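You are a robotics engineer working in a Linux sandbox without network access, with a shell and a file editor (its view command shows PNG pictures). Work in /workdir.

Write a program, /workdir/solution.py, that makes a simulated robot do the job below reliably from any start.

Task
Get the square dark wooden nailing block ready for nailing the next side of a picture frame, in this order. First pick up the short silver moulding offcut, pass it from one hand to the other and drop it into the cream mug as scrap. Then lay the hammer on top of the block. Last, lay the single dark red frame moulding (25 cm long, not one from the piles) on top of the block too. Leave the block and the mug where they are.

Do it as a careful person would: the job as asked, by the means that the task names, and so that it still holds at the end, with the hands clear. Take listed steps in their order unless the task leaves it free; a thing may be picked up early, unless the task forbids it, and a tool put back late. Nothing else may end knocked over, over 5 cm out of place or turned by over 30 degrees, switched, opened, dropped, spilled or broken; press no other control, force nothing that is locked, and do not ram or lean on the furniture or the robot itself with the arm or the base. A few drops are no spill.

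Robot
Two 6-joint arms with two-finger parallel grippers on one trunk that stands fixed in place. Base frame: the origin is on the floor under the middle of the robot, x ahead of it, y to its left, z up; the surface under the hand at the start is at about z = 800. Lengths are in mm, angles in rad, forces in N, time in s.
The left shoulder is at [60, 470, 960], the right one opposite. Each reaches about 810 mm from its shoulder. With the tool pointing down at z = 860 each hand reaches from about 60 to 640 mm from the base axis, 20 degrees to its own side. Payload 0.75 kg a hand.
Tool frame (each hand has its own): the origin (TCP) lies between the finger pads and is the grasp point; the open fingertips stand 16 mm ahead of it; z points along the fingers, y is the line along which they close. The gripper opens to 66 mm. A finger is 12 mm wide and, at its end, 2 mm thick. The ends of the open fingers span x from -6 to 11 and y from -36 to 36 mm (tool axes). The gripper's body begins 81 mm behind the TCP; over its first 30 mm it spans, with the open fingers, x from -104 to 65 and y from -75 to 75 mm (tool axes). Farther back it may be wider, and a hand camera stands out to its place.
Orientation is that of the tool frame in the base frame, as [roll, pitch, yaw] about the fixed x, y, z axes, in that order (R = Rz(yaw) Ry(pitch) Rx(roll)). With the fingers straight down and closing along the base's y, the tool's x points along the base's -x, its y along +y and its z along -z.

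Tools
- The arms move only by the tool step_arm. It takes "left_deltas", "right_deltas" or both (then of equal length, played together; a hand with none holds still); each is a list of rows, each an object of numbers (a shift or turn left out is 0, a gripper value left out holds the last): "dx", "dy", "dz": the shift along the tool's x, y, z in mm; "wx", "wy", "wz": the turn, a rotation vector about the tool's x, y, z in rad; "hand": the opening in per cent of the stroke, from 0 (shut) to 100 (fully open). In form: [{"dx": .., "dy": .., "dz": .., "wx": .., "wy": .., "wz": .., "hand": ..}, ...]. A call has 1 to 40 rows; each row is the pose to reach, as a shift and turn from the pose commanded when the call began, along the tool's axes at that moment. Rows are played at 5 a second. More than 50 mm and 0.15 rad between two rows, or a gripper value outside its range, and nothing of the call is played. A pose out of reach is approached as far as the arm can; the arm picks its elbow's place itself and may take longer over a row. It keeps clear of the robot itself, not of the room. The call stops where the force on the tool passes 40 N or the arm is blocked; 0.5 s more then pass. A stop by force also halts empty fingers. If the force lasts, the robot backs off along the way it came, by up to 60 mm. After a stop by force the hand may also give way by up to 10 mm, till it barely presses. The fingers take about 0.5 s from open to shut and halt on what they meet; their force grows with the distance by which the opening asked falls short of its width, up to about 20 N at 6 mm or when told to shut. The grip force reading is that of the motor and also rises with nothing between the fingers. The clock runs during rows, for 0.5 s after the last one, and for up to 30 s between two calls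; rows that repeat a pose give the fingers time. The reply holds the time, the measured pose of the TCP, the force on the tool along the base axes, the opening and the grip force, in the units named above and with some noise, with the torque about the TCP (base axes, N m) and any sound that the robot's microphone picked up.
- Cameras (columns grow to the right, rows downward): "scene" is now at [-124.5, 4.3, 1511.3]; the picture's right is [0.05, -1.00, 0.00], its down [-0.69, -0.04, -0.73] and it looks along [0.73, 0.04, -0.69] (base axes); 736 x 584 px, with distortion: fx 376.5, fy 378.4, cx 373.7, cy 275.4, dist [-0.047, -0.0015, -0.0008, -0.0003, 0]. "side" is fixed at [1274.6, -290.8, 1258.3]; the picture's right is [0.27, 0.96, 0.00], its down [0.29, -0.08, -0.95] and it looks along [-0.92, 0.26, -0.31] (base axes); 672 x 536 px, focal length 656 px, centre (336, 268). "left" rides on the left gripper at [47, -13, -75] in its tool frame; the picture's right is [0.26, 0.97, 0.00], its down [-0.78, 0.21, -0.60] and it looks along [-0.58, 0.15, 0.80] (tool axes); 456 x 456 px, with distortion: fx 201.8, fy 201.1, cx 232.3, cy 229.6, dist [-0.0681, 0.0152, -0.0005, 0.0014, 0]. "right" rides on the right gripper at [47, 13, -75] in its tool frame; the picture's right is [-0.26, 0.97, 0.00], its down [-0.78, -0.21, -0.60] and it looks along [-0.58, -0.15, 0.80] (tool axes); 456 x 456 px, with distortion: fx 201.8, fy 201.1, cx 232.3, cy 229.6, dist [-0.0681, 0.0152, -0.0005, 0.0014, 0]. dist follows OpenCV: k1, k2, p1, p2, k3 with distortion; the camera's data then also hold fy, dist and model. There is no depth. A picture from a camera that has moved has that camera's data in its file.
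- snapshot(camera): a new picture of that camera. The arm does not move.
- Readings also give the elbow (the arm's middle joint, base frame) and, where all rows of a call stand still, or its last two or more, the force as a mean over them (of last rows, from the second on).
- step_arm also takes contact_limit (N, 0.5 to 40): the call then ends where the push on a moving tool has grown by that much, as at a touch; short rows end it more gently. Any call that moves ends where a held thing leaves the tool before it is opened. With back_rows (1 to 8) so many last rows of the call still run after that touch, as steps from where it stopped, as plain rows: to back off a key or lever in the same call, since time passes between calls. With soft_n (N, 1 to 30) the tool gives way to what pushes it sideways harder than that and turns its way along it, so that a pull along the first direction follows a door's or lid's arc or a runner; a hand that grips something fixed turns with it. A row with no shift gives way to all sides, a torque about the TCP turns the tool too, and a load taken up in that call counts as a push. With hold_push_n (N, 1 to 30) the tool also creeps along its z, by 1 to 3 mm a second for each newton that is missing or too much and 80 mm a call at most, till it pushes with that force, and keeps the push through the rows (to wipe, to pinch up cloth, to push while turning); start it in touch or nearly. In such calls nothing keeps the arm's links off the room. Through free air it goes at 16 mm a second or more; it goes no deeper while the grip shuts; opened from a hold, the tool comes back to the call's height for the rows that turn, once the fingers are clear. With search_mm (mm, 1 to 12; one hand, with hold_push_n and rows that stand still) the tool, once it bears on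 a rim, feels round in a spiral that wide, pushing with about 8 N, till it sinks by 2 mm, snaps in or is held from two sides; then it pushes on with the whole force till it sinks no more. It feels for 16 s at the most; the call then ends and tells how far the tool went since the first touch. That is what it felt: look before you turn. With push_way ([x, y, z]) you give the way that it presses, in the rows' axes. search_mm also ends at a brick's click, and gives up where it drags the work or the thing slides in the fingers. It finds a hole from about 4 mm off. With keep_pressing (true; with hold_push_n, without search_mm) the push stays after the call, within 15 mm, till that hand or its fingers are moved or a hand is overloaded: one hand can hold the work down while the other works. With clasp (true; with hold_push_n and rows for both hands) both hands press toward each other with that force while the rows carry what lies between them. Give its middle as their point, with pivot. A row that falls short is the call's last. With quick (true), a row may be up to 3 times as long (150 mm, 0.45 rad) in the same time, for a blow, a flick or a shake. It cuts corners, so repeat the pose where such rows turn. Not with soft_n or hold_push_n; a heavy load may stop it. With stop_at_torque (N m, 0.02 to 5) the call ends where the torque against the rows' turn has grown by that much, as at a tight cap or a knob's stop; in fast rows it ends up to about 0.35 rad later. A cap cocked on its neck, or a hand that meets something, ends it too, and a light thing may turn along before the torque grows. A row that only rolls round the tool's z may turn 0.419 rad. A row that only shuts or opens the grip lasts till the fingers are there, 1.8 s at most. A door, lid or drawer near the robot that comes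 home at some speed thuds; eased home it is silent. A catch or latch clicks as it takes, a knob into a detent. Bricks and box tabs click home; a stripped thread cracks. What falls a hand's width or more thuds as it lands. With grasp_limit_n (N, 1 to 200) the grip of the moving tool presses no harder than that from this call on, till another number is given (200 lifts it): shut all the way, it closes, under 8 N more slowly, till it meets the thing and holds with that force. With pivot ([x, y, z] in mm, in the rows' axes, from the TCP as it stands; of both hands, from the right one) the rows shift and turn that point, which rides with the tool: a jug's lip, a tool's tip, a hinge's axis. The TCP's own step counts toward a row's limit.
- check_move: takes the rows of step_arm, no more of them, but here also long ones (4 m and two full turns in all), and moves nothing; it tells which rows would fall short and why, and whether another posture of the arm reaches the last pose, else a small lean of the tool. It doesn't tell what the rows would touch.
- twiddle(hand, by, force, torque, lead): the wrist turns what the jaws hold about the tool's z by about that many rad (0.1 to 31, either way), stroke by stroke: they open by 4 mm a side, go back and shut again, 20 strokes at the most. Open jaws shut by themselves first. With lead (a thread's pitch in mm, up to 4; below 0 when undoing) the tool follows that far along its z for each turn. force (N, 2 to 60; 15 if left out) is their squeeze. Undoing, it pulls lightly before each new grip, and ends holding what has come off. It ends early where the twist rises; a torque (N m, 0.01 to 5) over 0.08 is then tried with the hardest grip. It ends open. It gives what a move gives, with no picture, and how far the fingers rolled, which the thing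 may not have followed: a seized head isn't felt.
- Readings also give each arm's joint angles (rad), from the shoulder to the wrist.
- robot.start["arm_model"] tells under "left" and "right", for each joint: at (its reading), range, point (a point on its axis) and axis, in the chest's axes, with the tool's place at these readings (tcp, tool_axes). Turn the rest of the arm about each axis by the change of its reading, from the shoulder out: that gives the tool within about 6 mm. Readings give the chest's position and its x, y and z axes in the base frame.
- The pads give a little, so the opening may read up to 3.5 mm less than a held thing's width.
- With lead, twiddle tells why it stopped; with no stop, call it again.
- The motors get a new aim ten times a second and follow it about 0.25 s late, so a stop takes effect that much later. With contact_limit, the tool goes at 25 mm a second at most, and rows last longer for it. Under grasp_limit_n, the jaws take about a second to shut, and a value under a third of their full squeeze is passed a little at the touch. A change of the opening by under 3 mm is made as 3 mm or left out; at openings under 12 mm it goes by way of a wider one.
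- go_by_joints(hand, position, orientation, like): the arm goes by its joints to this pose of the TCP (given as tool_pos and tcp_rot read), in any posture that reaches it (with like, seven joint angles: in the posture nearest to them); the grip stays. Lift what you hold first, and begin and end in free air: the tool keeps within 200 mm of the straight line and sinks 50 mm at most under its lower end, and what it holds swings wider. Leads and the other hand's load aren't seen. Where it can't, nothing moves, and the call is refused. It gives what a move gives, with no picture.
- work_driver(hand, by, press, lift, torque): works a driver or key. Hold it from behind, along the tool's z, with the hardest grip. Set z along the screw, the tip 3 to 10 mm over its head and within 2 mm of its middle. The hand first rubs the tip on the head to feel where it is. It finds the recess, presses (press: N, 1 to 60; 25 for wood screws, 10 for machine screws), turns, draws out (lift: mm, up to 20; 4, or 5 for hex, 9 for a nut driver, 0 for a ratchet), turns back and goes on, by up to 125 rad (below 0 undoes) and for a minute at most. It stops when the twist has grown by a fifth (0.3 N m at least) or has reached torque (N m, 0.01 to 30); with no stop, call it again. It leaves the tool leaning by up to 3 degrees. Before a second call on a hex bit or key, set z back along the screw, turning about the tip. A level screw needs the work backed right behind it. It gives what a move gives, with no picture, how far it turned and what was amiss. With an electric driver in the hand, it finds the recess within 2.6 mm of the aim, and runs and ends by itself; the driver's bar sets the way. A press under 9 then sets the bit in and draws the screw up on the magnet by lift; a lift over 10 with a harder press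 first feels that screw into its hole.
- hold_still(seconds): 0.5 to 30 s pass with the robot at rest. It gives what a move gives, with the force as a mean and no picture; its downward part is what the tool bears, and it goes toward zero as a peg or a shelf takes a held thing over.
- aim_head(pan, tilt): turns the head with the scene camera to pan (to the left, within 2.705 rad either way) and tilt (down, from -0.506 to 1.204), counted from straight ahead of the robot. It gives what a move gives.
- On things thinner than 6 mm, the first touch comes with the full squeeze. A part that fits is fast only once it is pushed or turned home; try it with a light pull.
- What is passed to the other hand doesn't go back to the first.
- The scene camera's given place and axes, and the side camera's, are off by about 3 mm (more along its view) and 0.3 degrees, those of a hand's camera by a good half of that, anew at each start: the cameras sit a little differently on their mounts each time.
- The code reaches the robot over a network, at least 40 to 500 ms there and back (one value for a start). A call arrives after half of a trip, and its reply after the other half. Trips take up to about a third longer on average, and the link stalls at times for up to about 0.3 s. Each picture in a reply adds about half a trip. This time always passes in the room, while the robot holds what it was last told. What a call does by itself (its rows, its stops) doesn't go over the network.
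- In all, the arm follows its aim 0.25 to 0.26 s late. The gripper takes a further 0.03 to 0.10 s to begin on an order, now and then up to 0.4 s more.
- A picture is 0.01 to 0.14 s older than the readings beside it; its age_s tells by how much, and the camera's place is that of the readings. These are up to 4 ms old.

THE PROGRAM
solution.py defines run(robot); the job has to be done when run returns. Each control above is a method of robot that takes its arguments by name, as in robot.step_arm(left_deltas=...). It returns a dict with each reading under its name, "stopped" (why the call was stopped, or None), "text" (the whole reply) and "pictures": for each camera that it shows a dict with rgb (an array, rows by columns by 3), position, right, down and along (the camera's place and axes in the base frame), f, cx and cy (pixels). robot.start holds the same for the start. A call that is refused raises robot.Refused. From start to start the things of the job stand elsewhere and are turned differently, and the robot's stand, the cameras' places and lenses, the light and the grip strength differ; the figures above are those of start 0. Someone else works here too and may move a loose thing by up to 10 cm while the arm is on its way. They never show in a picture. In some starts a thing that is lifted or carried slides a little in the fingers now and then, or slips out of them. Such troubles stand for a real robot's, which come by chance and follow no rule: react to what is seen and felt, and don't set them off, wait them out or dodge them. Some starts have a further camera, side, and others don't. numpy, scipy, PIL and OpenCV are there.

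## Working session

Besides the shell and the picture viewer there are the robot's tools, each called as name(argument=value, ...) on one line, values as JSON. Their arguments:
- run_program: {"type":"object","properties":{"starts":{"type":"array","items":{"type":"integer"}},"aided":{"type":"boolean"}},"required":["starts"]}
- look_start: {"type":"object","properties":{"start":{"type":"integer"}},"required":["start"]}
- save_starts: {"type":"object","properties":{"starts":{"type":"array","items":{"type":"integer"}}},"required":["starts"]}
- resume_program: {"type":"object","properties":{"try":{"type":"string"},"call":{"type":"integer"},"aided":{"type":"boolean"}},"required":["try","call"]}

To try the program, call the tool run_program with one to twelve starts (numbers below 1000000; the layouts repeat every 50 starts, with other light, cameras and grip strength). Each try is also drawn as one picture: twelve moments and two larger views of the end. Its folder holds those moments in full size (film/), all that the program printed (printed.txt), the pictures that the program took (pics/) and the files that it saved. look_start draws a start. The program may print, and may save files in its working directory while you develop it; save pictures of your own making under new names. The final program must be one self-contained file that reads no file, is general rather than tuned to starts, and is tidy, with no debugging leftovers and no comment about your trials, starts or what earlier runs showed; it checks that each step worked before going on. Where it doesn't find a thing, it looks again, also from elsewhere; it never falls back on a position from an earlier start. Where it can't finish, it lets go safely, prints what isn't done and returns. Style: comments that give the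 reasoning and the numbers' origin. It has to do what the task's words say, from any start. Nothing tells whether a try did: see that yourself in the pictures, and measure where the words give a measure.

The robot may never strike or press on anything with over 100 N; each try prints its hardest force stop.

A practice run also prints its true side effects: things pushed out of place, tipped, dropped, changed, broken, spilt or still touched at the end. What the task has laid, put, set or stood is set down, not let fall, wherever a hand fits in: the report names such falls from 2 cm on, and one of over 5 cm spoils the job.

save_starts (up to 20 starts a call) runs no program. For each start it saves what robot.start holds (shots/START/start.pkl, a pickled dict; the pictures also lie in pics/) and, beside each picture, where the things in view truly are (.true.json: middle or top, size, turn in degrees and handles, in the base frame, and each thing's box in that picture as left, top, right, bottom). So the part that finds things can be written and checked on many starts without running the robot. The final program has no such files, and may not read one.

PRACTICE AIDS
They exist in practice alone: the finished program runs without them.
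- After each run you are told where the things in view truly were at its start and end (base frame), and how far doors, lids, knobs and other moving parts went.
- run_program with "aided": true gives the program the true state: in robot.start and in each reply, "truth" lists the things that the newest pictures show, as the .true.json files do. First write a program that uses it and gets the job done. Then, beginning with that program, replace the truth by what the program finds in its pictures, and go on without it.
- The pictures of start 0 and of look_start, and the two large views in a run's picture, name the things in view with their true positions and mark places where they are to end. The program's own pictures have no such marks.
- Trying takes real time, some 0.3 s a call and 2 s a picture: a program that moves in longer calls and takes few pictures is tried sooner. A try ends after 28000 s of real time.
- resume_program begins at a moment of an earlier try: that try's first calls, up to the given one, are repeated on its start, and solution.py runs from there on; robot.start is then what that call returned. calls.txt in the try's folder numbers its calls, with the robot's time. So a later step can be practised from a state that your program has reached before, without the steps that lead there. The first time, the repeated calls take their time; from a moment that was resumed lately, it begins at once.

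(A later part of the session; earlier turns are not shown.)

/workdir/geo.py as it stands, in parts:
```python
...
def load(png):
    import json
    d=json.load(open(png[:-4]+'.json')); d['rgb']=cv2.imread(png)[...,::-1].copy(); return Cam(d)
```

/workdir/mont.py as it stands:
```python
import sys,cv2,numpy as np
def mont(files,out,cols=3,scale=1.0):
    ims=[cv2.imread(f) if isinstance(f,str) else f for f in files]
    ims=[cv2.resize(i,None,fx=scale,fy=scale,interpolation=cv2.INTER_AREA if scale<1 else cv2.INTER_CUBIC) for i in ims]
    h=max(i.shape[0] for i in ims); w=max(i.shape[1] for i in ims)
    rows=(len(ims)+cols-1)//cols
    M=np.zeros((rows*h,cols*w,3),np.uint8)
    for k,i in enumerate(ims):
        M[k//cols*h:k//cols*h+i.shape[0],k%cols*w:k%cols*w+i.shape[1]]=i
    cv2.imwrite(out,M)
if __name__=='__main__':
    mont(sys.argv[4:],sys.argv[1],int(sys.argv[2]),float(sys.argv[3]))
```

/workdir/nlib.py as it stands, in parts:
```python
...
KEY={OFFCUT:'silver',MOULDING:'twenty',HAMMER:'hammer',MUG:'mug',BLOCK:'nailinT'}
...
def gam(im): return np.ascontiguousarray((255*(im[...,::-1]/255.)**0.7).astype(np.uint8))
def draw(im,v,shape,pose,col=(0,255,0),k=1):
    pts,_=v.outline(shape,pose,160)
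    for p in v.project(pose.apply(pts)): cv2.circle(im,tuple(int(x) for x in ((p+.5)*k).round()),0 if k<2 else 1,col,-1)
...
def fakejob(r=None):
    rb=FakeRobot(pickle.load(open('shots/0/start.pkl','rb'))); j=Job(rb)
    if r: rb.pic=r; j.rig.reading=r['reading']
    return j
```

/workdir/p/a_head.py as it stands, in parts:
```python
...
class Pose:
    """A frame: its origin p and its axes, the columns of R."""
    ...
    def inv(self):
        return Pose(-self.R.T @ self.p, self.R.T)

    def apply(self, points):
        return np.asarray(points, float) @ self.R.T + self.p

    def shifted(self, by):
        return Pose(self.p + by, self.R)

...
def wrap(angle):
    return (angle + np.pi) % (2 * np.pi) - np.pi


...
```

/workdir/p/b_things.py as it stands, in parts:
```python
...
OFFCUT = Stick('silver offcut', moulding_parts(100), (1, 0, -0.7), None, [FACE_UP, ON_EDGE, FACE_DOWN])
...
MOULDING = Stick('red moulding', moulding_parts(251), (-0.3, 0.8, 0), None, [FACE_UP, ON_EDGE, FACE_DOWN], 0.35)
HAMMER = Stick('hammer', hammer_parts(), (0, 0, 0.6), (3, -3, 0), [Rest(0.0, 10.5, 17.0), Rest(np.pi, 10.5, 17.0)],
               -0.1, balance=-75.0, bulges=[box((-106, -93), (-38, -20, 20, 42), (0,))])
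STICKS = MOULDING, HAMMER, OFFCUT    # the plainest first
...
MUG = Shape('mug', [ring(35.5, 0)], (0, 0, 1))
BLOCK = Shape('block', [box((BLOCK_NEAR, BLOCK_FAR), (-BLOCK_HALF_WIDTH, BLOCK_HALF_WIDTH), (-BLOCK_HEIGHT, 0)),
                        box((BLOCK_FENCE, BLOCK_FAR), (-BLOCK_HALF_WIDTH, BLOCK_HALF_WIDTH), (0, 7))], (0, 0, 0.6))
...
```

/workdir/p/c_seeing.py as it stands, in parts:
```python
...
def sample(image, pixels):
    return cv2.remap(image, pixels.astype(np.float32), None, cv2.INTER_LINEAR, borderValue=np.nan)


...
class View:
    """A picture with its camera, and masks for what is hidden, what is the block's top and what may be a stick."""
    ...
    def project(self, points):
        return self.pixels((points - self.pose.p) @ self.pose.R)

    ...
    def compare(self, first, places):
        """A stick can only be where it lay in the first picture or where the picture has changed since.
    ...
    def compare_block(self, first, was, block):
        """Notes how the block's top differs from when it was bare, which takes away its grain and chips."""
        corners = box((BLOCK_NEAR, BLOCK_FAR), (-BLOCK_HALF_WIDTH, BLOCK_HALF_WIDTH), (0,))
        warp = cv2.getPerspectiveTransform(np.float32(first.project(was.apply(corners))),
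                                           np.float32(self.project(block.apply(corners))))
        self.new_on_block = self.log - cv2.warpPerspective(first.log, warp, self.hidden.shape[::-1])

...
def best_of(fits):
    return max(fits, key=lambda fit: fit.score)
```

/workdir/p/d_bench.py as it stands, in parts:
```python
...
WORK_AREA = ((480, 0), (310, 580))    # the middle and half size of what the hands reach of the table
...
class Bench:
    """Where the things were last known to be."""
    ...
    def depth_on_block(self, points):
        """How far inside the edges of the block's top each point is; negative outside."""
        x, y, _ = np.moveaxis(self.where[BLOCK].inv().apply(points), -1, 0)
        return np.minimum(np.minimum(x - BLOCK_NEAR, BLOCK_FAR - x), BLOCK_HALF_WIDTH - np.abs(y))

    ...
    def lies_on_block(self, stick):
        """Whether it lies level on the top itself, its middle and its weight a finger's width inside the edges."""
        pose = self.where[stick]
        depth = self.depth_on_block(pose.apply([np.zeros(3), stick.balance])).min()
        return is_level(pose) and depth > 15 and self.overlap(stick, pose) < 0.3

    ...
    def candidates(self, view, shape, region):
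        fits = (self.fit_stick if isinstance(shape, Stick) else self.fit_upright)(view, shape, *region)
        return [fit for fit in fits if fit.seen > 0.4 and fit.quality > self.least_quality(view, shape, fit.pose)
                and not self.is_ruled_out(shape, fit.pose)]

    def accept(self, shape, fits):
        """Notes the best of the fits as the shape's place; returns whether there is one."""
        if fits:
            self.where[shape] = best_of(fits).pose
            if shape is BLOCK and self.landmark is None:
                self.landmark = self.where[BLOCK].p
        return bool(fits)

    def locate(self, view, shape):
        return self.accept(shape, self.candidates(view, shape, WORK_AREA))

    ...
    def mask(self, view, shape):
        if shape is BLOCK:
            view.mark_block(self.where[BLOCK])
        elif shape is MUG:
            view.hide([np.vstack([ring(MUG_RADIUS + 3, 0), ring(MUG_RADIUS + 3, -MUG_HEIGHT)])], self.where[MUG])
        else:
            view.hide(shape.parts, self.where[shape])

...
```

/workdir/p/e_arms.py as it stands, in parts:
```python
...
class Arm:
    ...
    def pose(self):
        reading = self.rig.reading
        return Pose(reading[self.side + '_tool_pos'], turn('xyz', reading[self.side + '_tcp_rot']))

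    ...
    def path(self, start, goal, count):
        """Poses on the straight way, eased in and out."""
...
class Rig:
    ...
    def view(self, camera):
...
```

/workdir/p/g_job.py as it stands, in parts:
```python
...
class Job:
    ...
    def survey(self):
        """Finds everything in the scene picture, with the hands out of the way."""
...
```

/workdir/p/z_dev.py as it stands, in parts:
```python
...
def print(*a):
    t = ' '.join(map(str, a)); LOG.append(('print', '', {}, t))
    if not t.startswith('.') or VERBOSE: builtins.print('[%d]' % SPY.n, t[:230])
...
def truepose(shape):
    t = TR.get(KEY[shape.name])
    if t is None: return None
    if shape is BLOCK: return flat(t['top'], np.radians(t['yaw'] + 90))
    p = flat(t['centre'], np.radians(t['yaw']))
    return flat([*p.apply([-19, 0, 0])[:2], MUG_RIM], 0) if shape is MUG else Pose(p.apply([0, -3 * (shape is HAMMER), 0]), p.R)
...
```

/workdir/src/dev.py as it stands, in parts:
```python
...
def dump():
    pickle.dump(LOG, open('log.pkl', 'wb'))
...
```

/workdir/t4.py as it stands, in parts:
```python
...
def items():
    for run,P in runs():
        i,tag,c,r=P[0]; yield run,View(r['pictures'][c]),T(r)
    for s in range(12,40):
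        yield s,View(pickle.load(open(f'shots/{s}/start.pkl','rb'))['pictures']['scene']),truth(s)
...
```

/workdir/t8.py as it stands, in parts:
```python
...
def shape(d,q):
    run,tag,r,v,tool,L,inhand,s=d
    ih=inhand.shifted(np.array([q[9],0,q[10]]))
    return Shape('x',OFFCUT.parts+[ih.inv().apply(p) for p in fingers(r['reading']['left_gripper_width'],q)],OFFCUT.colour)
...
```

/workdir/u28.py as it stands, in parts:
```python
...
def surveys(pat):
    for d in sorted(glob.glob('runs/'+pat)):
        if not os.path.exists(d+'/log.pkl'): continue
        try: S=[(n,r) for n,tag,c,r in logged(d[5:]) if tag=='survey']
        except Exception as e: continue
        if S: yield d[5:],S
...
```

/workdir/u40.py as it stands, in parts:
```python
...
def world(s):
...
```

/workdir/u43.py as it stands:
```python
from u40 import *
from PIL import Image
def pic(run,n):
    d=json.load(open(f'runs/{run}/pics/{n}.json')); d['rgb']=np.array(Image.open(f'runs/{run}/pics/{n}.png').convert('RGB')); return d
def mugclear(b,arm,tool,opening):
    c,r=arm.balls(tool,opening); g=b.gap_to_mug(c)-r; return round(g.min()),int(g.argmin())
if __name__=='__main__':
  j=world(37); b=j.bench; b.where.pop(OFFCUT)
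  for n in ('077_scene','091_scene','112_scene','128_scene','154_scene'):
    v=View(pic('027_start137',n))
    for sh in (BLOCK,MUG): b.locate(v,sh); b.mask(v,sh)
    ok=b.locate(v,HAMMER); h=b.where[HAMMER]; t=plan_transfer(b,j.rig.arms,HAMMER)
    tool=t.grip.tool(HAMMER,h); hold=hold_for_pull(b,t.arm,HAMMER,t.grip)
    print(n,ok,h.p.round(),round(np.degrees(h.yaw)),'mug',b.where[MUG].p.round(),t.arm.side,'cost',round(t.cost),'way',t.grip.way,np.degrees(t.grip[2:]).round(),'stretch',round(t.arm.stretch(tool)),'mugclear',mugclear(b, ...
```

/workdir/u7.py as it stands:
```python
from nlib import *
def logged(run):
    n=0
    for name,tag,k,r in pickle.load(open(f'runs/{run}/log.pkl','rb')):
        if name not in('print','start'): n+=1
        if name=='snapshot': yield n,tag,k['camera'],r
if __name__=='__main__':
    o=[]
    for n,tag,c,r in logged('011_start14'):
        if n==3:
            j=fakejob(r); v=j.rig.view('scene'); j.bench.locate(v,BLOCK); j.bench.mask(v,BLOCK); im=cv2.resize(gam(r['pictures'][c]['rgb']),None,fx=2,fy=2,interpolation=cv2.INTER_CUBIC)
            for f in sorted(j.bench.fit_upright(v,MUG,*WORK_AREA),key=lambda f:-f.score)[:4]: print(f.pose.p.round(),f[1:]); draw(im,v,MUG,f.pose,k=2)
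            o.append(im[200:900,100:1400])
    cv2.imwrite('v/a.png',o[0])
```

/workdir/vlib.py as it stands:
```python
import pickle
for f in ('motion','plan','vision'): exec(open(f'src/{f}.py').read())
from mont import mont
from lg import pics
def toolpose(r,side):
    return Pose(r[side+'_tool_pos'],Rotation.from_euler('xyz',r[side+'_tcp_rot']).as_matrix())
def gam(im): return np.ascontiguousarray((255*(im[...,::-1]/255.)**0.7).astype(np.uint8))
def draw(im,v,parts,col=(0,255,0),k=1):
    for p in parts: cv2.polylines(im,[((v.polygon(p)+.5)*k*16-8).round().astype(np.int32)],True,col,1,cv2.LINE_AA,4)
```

View /workdir/v/m.png

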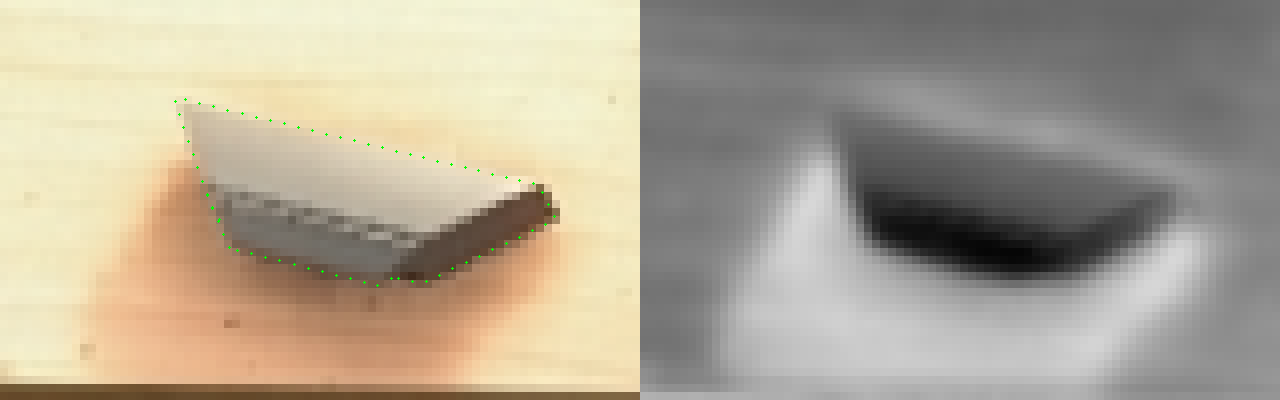

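```bash
cd /workdir && ls shots | sort -n | tr '\n' ' '; ls shots/0 shots/0/pics; du -sh shots runs; df -h . | tail -1; cat u46.py; cat data.py | head -40
```

```text
0 1 2 3 4 5 6 7 8 9 10 11 12 13 14 15 16 17 18 19 20 21 22 23 24 25 26 27 28 29 30 31 32 33 34 35 36 37 38 39 50 51 52 53 54 55 56 57 58 59 60 61 62 63 64 65 66 67 68 69 70 71 72 73 74 75 76 77 78 79 80 81 82 83 84 85 86 87 88 89 shots/0:
pics
start.pkl

shots/0/pics:
000_left.json
000_left.png
000_left.true.json
000_right.json
000_right.png
000_right.true.json
000_scene.json
000_scene.png
000_scene.true.json
000_side.json
000_side.png
000_side.true.json
412M	shots
5.4G	runs
/dev/vda        252G  7.6G   74G  10% /
# first survey on every logged first picture against the truth
from u43 import *
import os
worst={}; n=0
for d in sorted(glob.glob('runs/'+sys.argv[1])):
    run=d[5:]; s=int(run.split('start')[1])%50
    if not os.path.exists(d+'/pics/004_scene.png'): continue
    tb=world(s).bench; b=Bench(); v=View(pic(run,'004_scene')); out=''; n+=1
    for sh in (BLOCK,MUG,*STICKS):
        if not b.locate(v,sh): out+=' MISS '+sh.name; continue
        b.mask(v,sh); e=np.linalg.norm((b.where[sh].p-tb.where[sh].p)[:2]); worst[sh.name]=max(worst.get(sh.name,0),round(e))
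        if e>15 or isinstance(sh,Stick) and np.cos(b.where[sh].yaw-tb.where[sh].yaw)<0.98: out+=' OFF %s %.0f %.0f'%(sh.name,e,np.degrees(wrap(b.where[sh].yaw-tb.where[sh].yaw)))
    if out: print(run,out)
print(n,worst)
# all logged pictures with truth
import glob,pickle
from vlib import *
def key(t): return t['name'][:6]+('T' if 'top' in t else '')
def runs(pat='00[56]*'):
    for d in sorted(glob.glob('runs/'+pat)):
        yield d[5:],pics(d[5:])
def T(r): return {key(t):t for t in r.get('truth',[])}
def lying(t): return flat(*t['centre'][:2],t['foot_top_z'][0],np.radians(t['yaw']))
```

save_starts(starts=[300,301,302,303,304,305,306,307,308,309,310,311,312,313,314,315,316,317,318,319])

```text
shots/300: start.pkl, pics/000_scene.true.json, pics/000_right.true.json, pics/000_left.true.json, pics/000_side.true.json
shots/301: start.pkl, pics/000_scene.true.json, pics/000_right.true.json, pics/000_left.true.json, pics/000_side.true.json
shots/302: start.pkl, pics/000_scene.true.json, pics/000_right.true.json, pics/000_left.true.json, pics/000_side.true.json
shots/303: start.pkl, pics/000_scene.true.json, pics/000_right.true.json, pics/000_left.true.json, pics/000_side.true.json
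shots/304: start.pkl, pics/000_scene.true.json, pics/000_right.true.json, pics/000_left.true.json, pics/000_side.true.json
shots/305: start.pkl, pics/000_scene.true.json, pics/000_right.true.json, pics/000_left.true.json, pics/000_side.true.json
shots/306: start.pkl, pics/000_scene.true.json, pics/000_right.true.json, pics/000_left.true.json, pics/000_side.true.json
shots/307: start.pkl, pics/000_scene.true.json, pics/000_right.true.json, pics/000_left.true.json, pics/000_side.true.json
shots/308: start.pkl, pics/000_scene.true.json, pics/000_right.true.json, pics/000_left.true.json, pics/000_side.true.json
shots/309: start.pkl, pics/000_scene.true.json, pics/000_right.true.json, pics/000_left.true.json, pics/000_side.true.json
shots/310: start.pkl, pics/000_scene.true.json, pics/000_right.true.json, pics/000_left.true.json, pics/000_side.true.json
shots/311: start.pkl, pics/000_scene.true.json, pics/000_right.true.json, pics/000_left.true.json, pics/000_side.true.json
shots/312: start.pkl, pics/000_scene.true.json, pics/000_right.true.json, pics/000_left.true.json, pics/000_side.true.json
shots/313: start.pkl, pics/000_scene.true.json, pics/000_right.true.json, pics/000_left.true.json, pics/000_side.true.json
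shots/314: start.pkl, pics/000_scene.true.json, pics/000_right.true.json, pics/000_left.true.json, pics/000_side.true.json
shots/315: start.pkl, pics/000_scene.true.json, pics/000_right.true.json, pics/000_left.true.json, pics/000_side.true.json
shots/316: start.pkl, pics/000_scene.true.json, pics/000_right.true.json, pics/000_left.true.json, pics/000_side.true.json
shots/317: start.pkl, pics/000_scene.true.json, pics/000_right.true.json, pics/000_left.true.json, pics/000_side.true.json
shots/318: start.pkl, pics/000_scene.true.json, pics/000_right.true.json, pics/000_left.true.json, pics/000_side.true.json
shots/319: start.pkl, pics/000_scene.true.json, pics/000_right.true.json, pics/000_left.true.json, pics/000_side.true.json
```

```bash
cd /workdir && cat u43.py; cat lg.py; ls runs/025_start107/pics | head -14; cat shots/0/pics/000_scene.true.json | head -c 600
```

```text
from u40 import *
from PIL import Image
def pic(run,n):
    d=json.load(open(f'runs/{run}/pics/{n}.json')); d['rgb']=np.array(Image.open(f'runs/{run}/pics/{n}.png').convert('RGB')); return d
def mugclear(b,arm,tool,opening):
    c,r=arm.balls(tool,opening); g=b.gap_to_mug(c)-r; return round(g.min()),int(g.argmin())
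if __name__=='__main__':
  j=world(37); b=j.bench; b.where.pop(OFFCUT)
  for n in ('077_scene','091_scene','112_scene','128_scene','154_scene'):
    v=View(pic('027_start137',n))
    for sh in (BLOCK,MUG): b.locate(v,sh); b.mask(v,sh)
    ok=b.locate(v,HAMMER); h=b.where[HAMMER]; t=plan_transfer(b,j.rig.arms,HAMMER)
    tool=t.grip.tool(HAMMER,h); hold=hold_for_pull(b,t.arm,HAMMER,t.grip)
    print(n,ok,h.p.round(),round(np.degrees(h.yaw)),'mug',b.where[MUG].p.round(),t.arm.side,'cost',round(t.cost),'way',t.grip.way,np.degrees(t.grip[2:]).round(),'stretch',round(t.arm.stretch(tool)),'mugclear',mugclear(b,t.arm,tool,46),hold and (hold.opening,plan_drag(b,t.arm,HAMMER,hold).round()))
import pickle,sys,cv2,numpy as np
from mont import mont
def pics(run):
    L=pickle.load(open(f'runs/{run}/log.pkl','rb'))
    out=[]
    for i,(n,tag,k,r) in enumerate(L):
        if n=='snapshot':
            c=k['camera']; out.append((i,tag,c,r))
    return out
def lab(r,c,t):
    im=r['pictures'][c]['rgb'][...,::-1].copy(); cv2.putText(im,t,(3,14),0,0.5,(0,255,0),1); return im
if __name__=='__main__':
    run=sys.argv[1]; want=sys.argv[4:]
    o=[lab(r,c,f'{i} {tag} {c}') for i,tag,c,r in pics(run) if c in want or tag in want or str(i) in want]
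    mont(o,'v/m.png',int(sys.argv[2]),float(sys.argv[3]))
000_left.json
000_left.png
000_right.json
000_right.png
000_scene.json
000_scene.png
000_side.json
000_side.png
004_scene.json
004_scene.png
007_left.json
007_left.png
009_left.json
009_left.png
{"time_s": 0.0, "things": [{"name": "silver moulding offcut", "centre": [326.0, 430.0, 809.0], "size": [100.0, 30.0, 18.0], "yaw": -165.0, "tilt": 0, "foot_top_z": [800.0, 818.0], "box": [180, 340, 201, 382]}, {"name": "mug", "centre": [402.0, -352.0, 847.0], "size": [116.0, 78.0, 95.0], "yaw": -95.0, "tilt": 0, "foot_top_z": [800.0, 895.0], "handles": [[397.0, -405.0, 855.0]], "box": [516, 306, 576, 360]}, {"name": "hammer", "centre": [498.0, -95.0, 810.0], "size": [234.0, 87.0, 21.0], "yaw": -12.0, "tilt": 0, "foot_top_z": [800.0, 821.0], "handles": [[549.0, -109.0, 810.0]], "box": [400, 274
```

```bash
cd /workdir && cat u40.py | head -30; cat > u53.py <<'E'
# all candidate fits in every real first survey picture -> pickle
from u43 import *
import os
part=int(sys.argv[1]); out=[]; seen=set()
ds=[d for d in sorted(glob.glob('runs/*')) if os.path.exists(d+'/pics/004_scene.png')]
uniq={}
for d in ds: uniq[int(d.split('start')[1])]=d
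for s,d in sorted(uniq.items())[part::2]:
    run=d[5:]; tb=world(s%50).bench; b=Bench(); v=View(pic(run,'004_scene'))
    for sh in (BLOCK,MUG,*STICKS):
        fits=(b.fit_stick if isinstance(sh,Stick) else b.fit_upright)(v,sh,*WORK_AREA); t=tb.where[sh]
        rows=[(np.linalg.norm((f.pose.p-t.p)[:2]),wrap(f.pose.yaw-t.yaw),f.quality,f.seen,f.score,*f.pose.p,isinstance(sh,Stick) and b.depth_on_block(f.pose.apply(sh.spine)).max()>=0) for f in fits]
        out.append((run,sh.name,np.array(rows)))
        good=[f for f,r in zip(fits,rows) if r[0]<22]
        if good: b.accept(sh,good); b.mask(v,sh)
        else: print(run,sh.name,'none',flush=True); break
pickle.dump(out,open(f'v/first{part}.pkl','wb'))
E
export OMP_NUM_THREADS=1 OPENBLAS_NUM_THREADS=1; (python u53.py 0 & python u53.py 1; wait) 2>&1 | tail
```

```text
# planned grips from true places: clearance to the block, planned places
from nlib import *
import json,pickle
from u28 import truepose,T
def world(s):
    st=pickle.load(open(f'shots/{s}/start.pkl','rb')); TR={}
    for cam in ('scene','left','right','side'):
        try: TR.update(T({'truth':json.load(open(f'shots/{s}/pics/000_{cam}.true.json'))['things']}))
        except FileNotFoundError: pass
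    class R: start=st; Refused=Exception
    j=Job(R())
    for sh in (BLOCK,MUG,*STICKS):
        p=truepose(sh,TR)
        if p is not None: j.bench.where[sh]=p
    j.bench.landmark=j.bench.where[BLOCK].p
    return j
def clear(b,arm,stick,grip):
    tool=grip.tool(stick,b.where[stick]); c,r=arm.balls(tool,stick.opening); return (b.gap_to_block(c)-r).min()
if __name__=='__main__':
  for s in range(40):
    j=world(s); b=j.bench
    if len(b.where)<5: print(s,'missing'); continue
    giver=j.rig.arms[0]; p=cheapest(pick_options(b,giver,OFFCUT,PITCHES,GIVER_BEHIND)); out='%2d blk %s off %3.0f'%(s,b.where[BLOCK].p[:2],clear(b,giver,OFFCUT,p.grip))
    b.where.pop(OFFCUT)
    for st in (HAMMER,MOULDING):
        t=plan_transfer(b,j.rig.arms,st); q=b.where[BLOCK].inv()@t.place; h=hold_for_pull(b,t.arm,st,t.grip)
        out+=' | %s %s cl %3.0f c%4.0f p%2.0f r%3.0f (%4.0f %4.0f %4.0f)%s'%(st.name[:3],t.arm.side[0],clear(b,t.arm,st,t.grip),t.cost,*np.degrees([t.grip.pitch,t.grip.roll]),*q.p[:2],np.degrees(q.yaw),' PULL' if h else '     ')
        b.where[st]=t.place
    print(out)
Still running in the background as job /tmp/bash_jobs.1000/68f1cdd7c483 (pid 13653).
```

```bash
cd /workdir && tail -3 /tmp/bash_jobs.1000/68f1cdd7c483/stdout | cut -c1-100; cat > u54.py <<'E'
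import pickle,numpy as np
D=sum((pickle.load(open(f'v/first{i}.pkl','rb')) for i in (0,1)),[])
for name in ('block','mug','red moulding','hammer','silver offcut'):
    T,F,FB=[],[],[]
    for run,n,R in D:
        if n!=name or not len(R): continue
        R=R[R[:,3]>0.4]
        t=R[R[:,0]<22]; f=R[R[:,0]>45]
        if len(t): T.append((*t[t[:,4].argmax()][[2,4]].round(2),run[4:]))
        for L,g in ((F,f[f[:,8]==0]),(FB,f[f[:,8]==1])):
            g=g[g[:,2]>0.68]
            if len(g): k=g[g[:,4].argmax()]; L.append((*k[[2,4]].round(2),run[4:],*k[5:7].round().astype(int)))
    fmt=lambda L:' '.join('('+' '.join(map(str,x))+')' for x in L)
    print(name,len(T)); print('  true low q',fmt(sorted(T)[:7])); print('  true low score',fmt(sorted(T,key=lambda x:x[1])[:7]))
    print('  false table',len(F),fmt(sorted(F,key=lambda x:-x[1])[:10])); print('  false block',len(FB),fmt(sorted(FB,key=lambda x:-x[1])[:6]))
E
python u54.py
```

```text
        out+=' | %s %s cl %3.0f c%4.0f p%2.0f r%3.0f (%4.0f %4.0f %4.0f)%s'%(st.name[:3],t.arm.side[
        b.where[st]=t.place
    print(out)
block 103
  true low q (0.81 1.01 start12) (0.81 1.01 start137) (0.81 1.01 start57) (0.82 1.02 start31) (0.83 1.04 start87) (0.84 1.05 start117) (0.86 1.07 start21)
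  true low score (0.81 1.01 start12) (0.81 1.01 start57) (0.81 1.01 start137) (0.82 1.02 start31) (0.83 1.04 start87) (0.84 1.05 start117) (0.86 1.07 start21)
  false table 12 (0.73 0.88 start34 474 46) (0.71 0.87 start80 476 49) (0.71 0.86 start21 307 -432) (0.71 0.86 start100 313 -550) (0.71 0.86 start102 309 -432) (0.71 0.86 start32 315 -557) (0.69 0.84 start17 308 -555) (0.69 0.84 start109 309 -431) (0.69 0.84 start131 308 -433) (0.69 0.84 start180 476 55)
  false block 0 
mug 103
  true low q (0.99 1.21 start11) (0.99 1.21 start120) (0.99 1.21 start14) (0.99 1.22 start104) (1.0 1.21 start127) (1.0 1.21 start138) (1.0 1.22 start10)
  true low score (0.99 1.21 start11) (0.99 1.21 start120) (1.0 1.21 start138) (0.99 1.21 start14) (1.0 1.21 start127) (1.0 1.22 start13) (1.0 1.22 start19)
  false table 84 (0.93 1.15 start25 767 257) (0.94 1.14 start69 522 -206) (0.94 1.14 start119 531 -205) (0.94 1.13 start110 477 -342) (0.93 1.13 start138 460 -250) (0.92 1.13 start103 775 264) (0.91 1.1 start23 471 -162) (0.91 1.1 start32 496 -159) (0.89 1.09 start2 462 -180) (0.88 1.09 start109 522 -163)
  false block 0 
red moulding 103
  true low q (0.99 1.1 start80) (0.99 1.11 start130) (0.99 1.11 start180) (0.99 1.13 start222) (0.99 1.15 start22) (0.99 1.22 start118) (0.99 1.22 start119)
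  true low score (1.0 1.02 start57) (1.0 1.08 start108) (0.99 1.1 start80) (0.99 1.11 start130) (0.99 1.11 start180) (1.0 1.12 start280) (1.0 1.12 start30)
  false table 92 (0.84 1.0 start13 537 362) (0.82 1.0 start124 435 253) (0.85 1.0 start32 565 253) (0.84 1.0 start113 548 361) (0.78 0.99 start35 531 342) (0.82 0.99 start10 445 229) (0.78 0.99 start133 628 223) (0.93 0.98 start3 651 -232) (0.82 0.98 start7 497 320) (0.79 0.97 start25 513 272)
  false block 22 (0.81 0.92 start7 497 316) (0.89 0.77 start35 521 250) (0.87 0.76 start26 582 208) (0.87 0.75 start126 582 208) (0.88 0.75 start135 521 250) (0.9 0.74 start58 528 251)
hammer 103
  true low q (0.86 1.05 start57) (0.88 1.07 start117) (0.89 1.09 start136) (0.89 1.09 start59) (0.89 1.1 start132) (0.9 1.04 start137) (0.9 1.09 start31)
  true low score (0.9 1.04 start137) (0.86 1.05 start57) (0.92 1.07 start87) (0.88 1.07 start117) (0.9 1.09 start31) (0.89 1.09 start136) (0.89 1.09 start59)
  false table 60 (0.85 1.02 start28 550 -362) (0.8 0.98 start17 300 -79) (0.78 0.96 start117 300 -76) (0.75 0.92 start132 580 -368) (0.88 0.9 start128 555 -369) (0.8 0.9 start30 576 -156) (0.81 0.89 start23 504 -309) (0.82 0.89 start123 512 -314) (0.76 0.88 start130 575 -156) (0.75 0.87 start115 656 -119)
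  false block 6 (0.77 0.88 start80 575 -163) (0.79 0.86 start130 575 -156) (0.74 0.84 start135 572 -157) (0.69 0.79 start29 571 -156) (0.75 0.56 start180 560 -148) (0.7 0.47 start30 557 -120)
silver offcut 103
  true low q (0.8 0.97 start57) (0.9 1.04 start25) (0.93 1.11 start34) (0.93 1.12 start136) (0.96 1.11 start108) (0.96 1.17 start28) (0.97 1.16 start127)
  true low score (0.8 0.97 start57) (0.9 1.04 start25) (0.99 1.07 start3) (0.96 1.11 start108) (0.93 1.11 start34) (0.93 1.12 start136) (0.97 1.16 start127)
  false table 25 (0.88 1.05 start103 737 -515) (0.79 0.94 start25 719 -512) (0.76 0.91 start108 581 -533) (0.74 0.87 start57 617 -470) (0.83 0.85 start106 596 -533) (0.71 0.77 start34 619 -524) (0.82 0.76 start59 548 -525) (0.85 0.75 start12 672 -520) (0.85 0.69 start118 778 -519) (0.86 0.67 start9 602 -529)
  false block 92 (1.0 0.63 start13 602 69) (0.92 0.62 start22 587 130) (0.99 0.61 start122 599 113) (0.95 0.61 start126 590 80) (1.0 0.61 start280 595 116) (0.99 0.61 start69 598 63)
```

```bash
cd /workdir && cat > u55.py <<'E'
# replay logged surveys; things on the block: signed error and depth
from u28 import *
k=0
for run,S in surveys(sys.argv[1]):
    k+=1
    if k%2!=int(sys.argv[2]): continue
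    j=fakejob(); j.withdraw=lambda:None; j.rig.call=lambda *a,**k:None; TR={}; out=run
    for n,r in S:
        TR.update(T(r)); j.rig.robot.pic=r; j.rig.reading=r['reading']
        o=truepose(OFFCUT,TR)
        if o is not None and o.p[2]>825: j.passed=True
        for st in (HAMMER,MOULDING):
            t=truepose(st,TR)
            if t is not None and t.p[2]>825 and st in j.bench.where and j.bench.where[st].p[2]<825:
                j.bench.carried.add(st); j.bench.where[st]=t.shifted((6,-6,0))
        j.survey()
        for st in (HAMMER,MOULDING):
            t=truepose(st,T(r))
            if t is None or t.p[2]<825: continue
            if st not in j.found: out+=f' [{n} {st.name[:3]} MISS]'; continue
            B=j.bench.where[BLOCK].inv(); e=(B.apply(j.bench.where[st].p)-B.apply(t.p))[:2]
            if np.linalg.norm(e)>15 or not j.bench.lies_on_block(st): out+=f' [{n} {st.name[:3]} e{e.round()} depth {j.bench.depth_on_block(j.bench.where[st].p):.0f} {j.bench.lies_on_block(st)}]'
    print(out,flush=True)
E
export OMP_NUM_THREADS=1 OPENBLAS_NUM_THREADS=1; (python u55.py '024*' 0 & python u55.py '024*' 1; wait) 2>&1 | sort
```

```text
024_start100 [96 ham e[ 6. 17.] depth 79 True]
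024_start101 [128 red e[ 35. -10.] depth 53 True]
024_start104 [108 ham e[12. 14.] depth 56 True] [139 ham e[12. 20.] depth 61 True] [139 red e[29. 11.] depth 46 True]
024_start106 [144 red e[33. 14.] depth 31 True]
024_start108 [143 ham e[ 1. 15.] depth 85 True] [143 red e[22.  4.] depth 44 True]
024_start110 [101 ham e[14.  7.] depth 60 True] [131 ham e[13. 10.] depth 63 True] [131 red e[48.  7.] depth 47 True]
024_start113 [115 ham e[ 5. 14.] depth 84 True] [145 ham e[ 5. 15.] depth 85 True]
024_start115
024_start117
024_start119 [115 ham e[ 3. 15.] depth 93 True] [145 ham e[ 3. 15.] depth 92 True] [145 red e[54. 13.] depth 26 True]
024_start122
024_start124 [101 ham e[-4. 15.] depth 95 True] [131 ham e[-5. 17.] depth 96 True] [131 red e[17. 14.] depth 23 True]
```

```bash
cd /workdir && cat > u56.py <<'E'
from u28 import *
o=[]
for pat in sys.argv[1:]:
  for run,S in surveys(pat):
    j=fakejob(); j.withdraw=lambda:None; j.rig.call=lambda *a,**k:None; TR={}
    for n,r in (S[0],S[-1]):
        TR.update(T(r)); j.rig.robot.pic=r; j.rig.reading=r['reading']
        if n!=S[0][0]:
            j.passed=True
            for st in (HAMMER,MOULDING): j.bench.carried.add(st); j.bench.where[st]=truepose(st,TR).shifted((6,-6,0))
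        j.survey()
    v=j.rig.view('scene'); k=6; im=cv2.resize(gam(r['pictures']['scene']['rgb']),None,fx=k,fy=k,interpolation=cv2.INTER_CUBIC)
    for st in (HAMMER,MOULDING,BLOCK):
        draw(im,v,st,j.bench.where[st],(0,255,0),k); draw(im,v,st,truepose(st,TR),(255,0,255),k)
        print(run,st.name,j.bench.where[st].p.round(),truepose(st,TR).p.round(),np.degrees([j.bench.where[st].yaw,truepose(st,TR).yaw]).round())
    x,y=(v.project(j.bench.where[BLOCK].p)*k).astype(int); o.append(im[y-330:y+400,x-380:x+380])
cv2.imwrite('v/m.png',np.hstack(o))
E
python u56.py 024_start119 024_start124
```

```text
024_start119 hammer [536.  -4. 840.] [533. -19. 844.] [20. 16.]
024_start119 red moulding [546.  77. 845.] [492.  64. 839.] [-175. -175.]
024_start119 block [526.   3. 830.] [522.  -1. 830.] [ 0. -1.]
024_start124 hammer [566.  54. 840.] [572.  37. 840.] [19. 15.]
024_start124 red moulding [552. 134. 839.] [535. 120. 839.] [13. 13.]
024_start124 block [568.  57. 830.] [572.  50. 830.] [-0. -1.]
```

View /workdir/v/m.png

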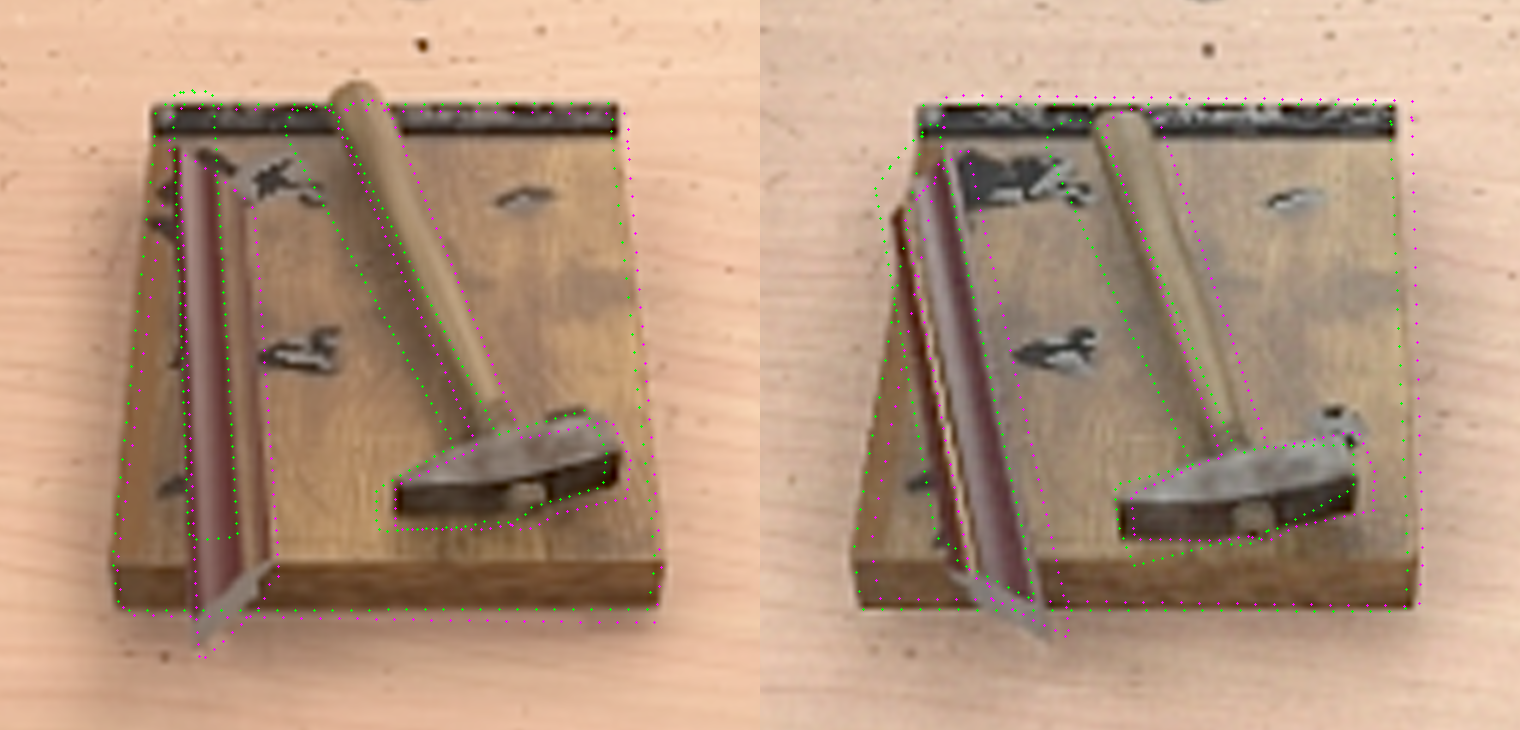

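```bash
cd /workdir && cat > u57.py <<'E'
# cache surveys in which something lies on the block (state just before the sticks are looked for)
from u28 import *
import copy
out=[]
NAME={s:s.name for s in (BLOCK,MUG,*STICKS)}
k=0
for run,S in surveys('0[12]*'):
    if run<'014': continue
    k+=1
    if k%2!=int(sys.argv[1]): continue
    TR=T(S[0][1])
    if len(TR)<5 or any(truepose(s,TR) is None for s in NAME): continue
    j=fakejob(S[0][1]); v0=j.rig.view('scene'); b=j.bench
    if not b.locate(v0,BLOCK): continue
    first={s:truepose(s,TR) for s in NAME}; first[BLOCK]=b.where[BLOCK]
    if max(first[s].p[2] for s in STICKS)>825: continue
    for n,r in S[1:]:
        TR.update(T(r)); t={s:truepose(s,TR) for s in NAME}
        if max(t[s].p[2] for s in (HAMMER,MOULDING))<835: continue
        j.rig.robot.pic=r; j.rig.reading=r['reading']; v=j.rig.view('scene'); v.compare(v0,first)
        if not all(b.locate(v,s) and not b.mask(v,s) for s in (BLOCK,MUG)): continue
        v.compare_block(v0,first[BLOCK],b.where[BLOCK])
        d=dict(v.__dict__); d['pose']=(v.pose.p,v.pose.R); d['rgb']=r['pictures']['scene']['rgb']
        pickle.dump((d,{s.name:(p.p,p.R) for s,p in t.items()},{s.name:(b.where[s].p,b.where[s].R) for s in (BLOCK,MUG)},{s.name:TR[KEY[s]].get('tilt') for s in STICKS}),open(f'v/ob/{run}_{n}.pkl','wb'))
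E
mkdir -p v/ob; export OMP_NUM_THREADS=1 OPENBLAS_NUM_THREADS=1; (python u57.py 0 & python u57.py 1; wait) 2>&1 | tail -5; ls v/ob | wc -l; du -sh v/ob
```

```text
136
1.8G	v/ob
```

```bash
cd /workdir && cat > u58.py <<'E'
# evaluate the fits of things on the block; variants by exec
from nlib import *
import os
from multiprocessing import Pool
SH={s.name:s for s in (BLOCK,MUG,*STICKS)}
def load(f):
    d,t,w,tilt=pickle.load(open(f,'rb')); v=View.__new__(View); v.__dict__.update(d); v.pose=Pose(*d['pose'])
    b=Bench(); t={SH[k]:Pose(*p) for k,p in t.items()}; rng=np.random.default_rng(abs(hash(os.path.basename(f)[4:]))%1 + len(f)+int(f.split('_')[-1][:-4]))
    for k,p in w.items(): b.where[SH[k]]=Pose(*p)
    b.landmark=b.where[BLOCK].p
    for s in (HAMMER,MOULDING):
        b.where[s]=t[s]
        if t[s].p[2]>825: b.carried.add(s); b.where[s]=t[s].shifted([*rng.normal(0,10,2),0])
    return v,b,t,tilt
def one(f):
    v,b,t,tilt=load(f); out=[]
    for s in (MOULDING,HAMMER):
        on=t[s].p[2]>835 and tilt[s.name]<6
        if not on: b.mask(v,s); continue
        fits=b.candidates(v,s,(t[s].p,(150,150)))
        if not b.accept(s,fits): out.append((f[5:-4],s.name,99,99,0,0,0)); continue
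        b.mask(v,s); e=t[s].inv().apply(b.where[s].p)
        out.append((f[5:-4],s.name,abs(e[0]),abs(e[1]),best_of(fits).quality,b.lies_on_block(s),b.depth_on_block(b.where[s].p)))
    return out
def report(tag,only=None,files=None):
    with Pool(2) as p: R=sum(p.map(one,files or sorted(glob.glob('v/ob/*.pkl'))),[])
    for name in ('red moulding','hammer'):
        r=[x for x in R if x[1]==name]
        if not r or only and name!=only: continue
        A=np.array([x[2:] for x in r],float); pc=lambda a:np.percentile(a,[50,90,100]).round().astype(int)
        print(tag,name[:3],len(r),'along',pc(A[:,0]),'across',pc(A[:,1]),'q',np.percentile(A[:,2],[0,10,50]).round(2),'depth',np.sort(A[:,4])[:4].round(),'not on',[x[0] for x in r if not x[5]],flush=True)
    return R
if __name__=='__main__': report('now')
E
export OMP_NUM_THREADS=1 OPENBLAS_NUM_THREADS=1; time python u58.py
```

```text
now red 50 along [16 39 55] across [ 4 10 14] q [0.85 0.9  0.95] depth [22. 24. 24. 30.] not on []
now ham 115 along [ 3  9 15] across [10 14 21] q [0.57 0.67 0.83] depth [20. 21. 21. 21.] not on []
real	3m24.118s
user	5m37.557s
sys	0m23.255s
```

```bash
cd /workdir && cat > u59.py <<'E'
# look at the difference pictures: hue change vs. brightness change
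from u58 import *
fs=sorted(glob.glob('v/ob/*.pkl')); last={}
for f in fs:
    k=f.rsplit('_',1)[0]; n=int(f.rsplit('_',1)[1][:-4])
    if n>last.get(k,(0,))[0]: last[k]=(n,f)
fs=[f for n,f in last.values()][-20::2]
o=[]
for f in fs:
    v,b,t,tilt=load(f); B=b.where[BLOCK]
    g=np.stack(np.meshgrid(np.arange(140,-170,-1.8),np.arange(115,-115,-1.8),[0],indexing='ij'),-1)[:,:,0].astype(float)
    px=v.project(B.apply(g)); D=sample(v.new_on_block,px); L=sample(v.log,px)
    g8=lambda a,k:cv2.cvtColor(np.clip(128+k*np.nan_to_num(a),0,255).astype(np.uint8),cv2.COLOR_GRAY2BGR)
    o.append(np.vstack([gam(np.clip(np.exp(L)-10,0,255)),g8(D@(1,-1,0),900),g8(D@(0,1,-1),900),g8(D@(-1,2,-1),600),g8(D.mean(2),200)]))
cv2.imwrite('v/m.png',np.hstack(o)); print([f[5:-4] for f in fs])
E
python u59.py
```

```text
['019_start77_112', '020_start69_72', '021_start57_79', '023_start61_120', '024_start100_128', '024_start104_139', '024_start108_143', '024_start113_145', '024_start117_131', '024_start122_123']
```

View /workdir/v/m.png

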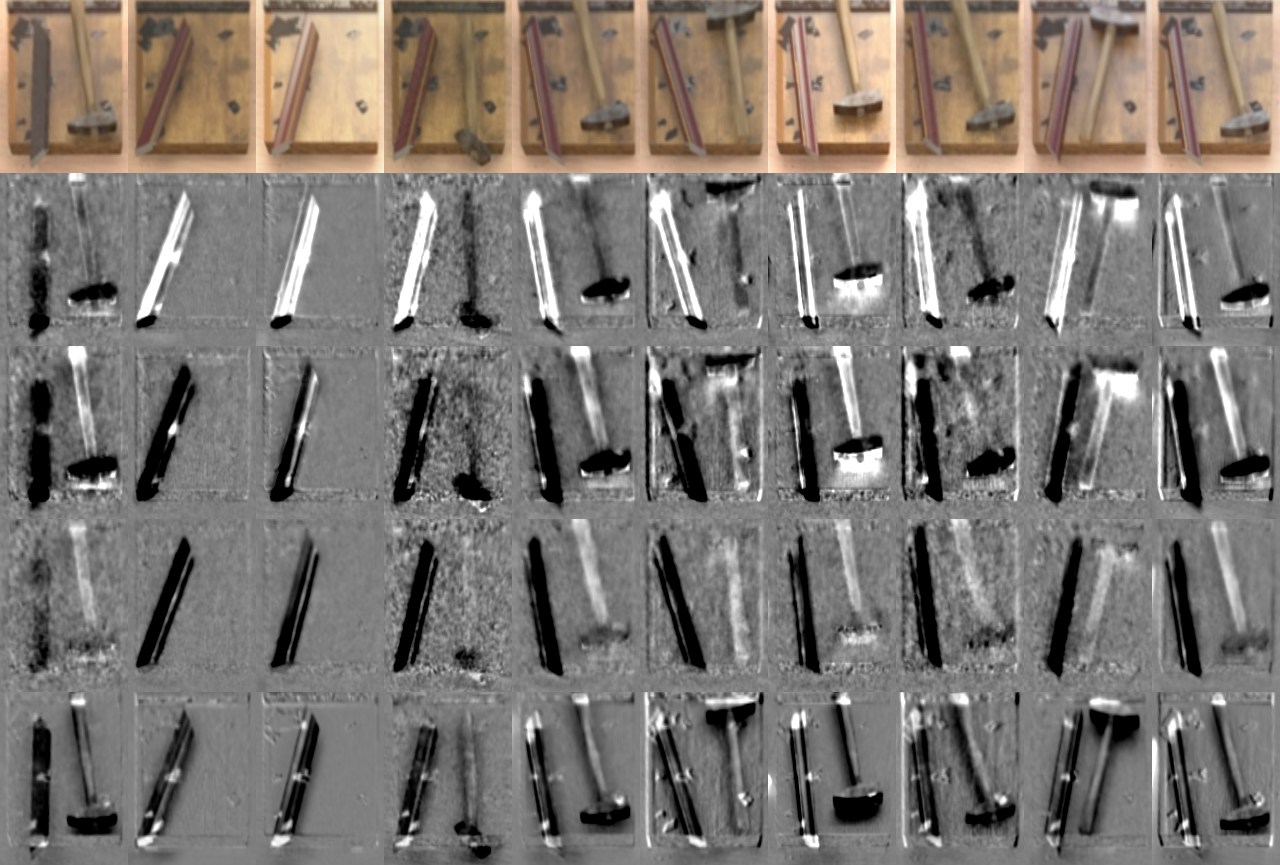

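```bash
cd /workdir && cat > u60.py <<'E'
import u58
from u58 import *
def mk(fm,fh):
    def shades(self, shape, blur=0.01):
        on_table, on_block = self.log @ shape.colour, self.log @ shape.colour_on_block
        if self.new_on_block is not None and shape in (HAMMER,MOULDING):
            on_block = (fm if shape is MOULDING else fh)(self.new_on_block).astype(np.float32)
        on_table, on_block = (cv2.GaussianBlur(shade, (0, 0), blur) for shade in (on_table, on_block))
        return np.where(self.hidden, np.nan, np.where(self.on_block, on_block, on_table)).astype(np.float32)
    View.shades=shades
N=lambda D:np.linalg.norm(D,axis=2); C=lambda D:N(D-D.mean(2,keepdims=True))
V={'a':(lambda D:D@(-0.3,1.3,-1), lambda D:D@(2,-4,2)-1.5*C(D)),
   'b':(lambda D:-2*C(D), lambda D:D@(3,-4,1)-0.15*N(D)-1.0*C(D)),
   'c':(lambda D:D@(-0.3,1.3,-0.8), lambda D:D@(3,-4.5,1.5)-0.2*N(D))}
fs=sorted(glob.glob('v/ob/*.pkl'))[::2]
for k in sys.argv[1:]: mk(*V[k]); report(k,files=fs)
E
export OMP_NUM_THREADS=1 OPENBLAS_NUM_THREADS=1; time python u60.py a b c
```

```text
a red 26 along [24 45 49] across [ 5 10 16] q [0.74 0.87 0.93] depth [21. 27. 37. 38.] not on []
a ham 58 along [ 9 31 35] across [ 3  9 16] q [0.67 0.79 0.86] depth [20. 21. 22. 23.] not on []
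b red 26 along [11 35 66] across [ 4  9 16] q [0.83 0.9  0.95] depth [22. 27. 33. 34.] not on []
b ham 58 along [ 4 20 29] across [ 3  9 12] q [0.67 0.78 0.9 ] depth [20. 21. 21. 22.] not on []
c red 26 along [18 44 51] across [ 5 10 16] q [0.79 0.87 0.95] depth [14. 27. 36. 36.] not on ['017_start38_135']
c ham 58 along [ 3 14 28] across [ 3 11 13] q [0.68 0.77 0.86] depth [20. 21. 22. 22.] not on []
real	5m55.217s
user	10m57.744s
sys	0m34.100s
```

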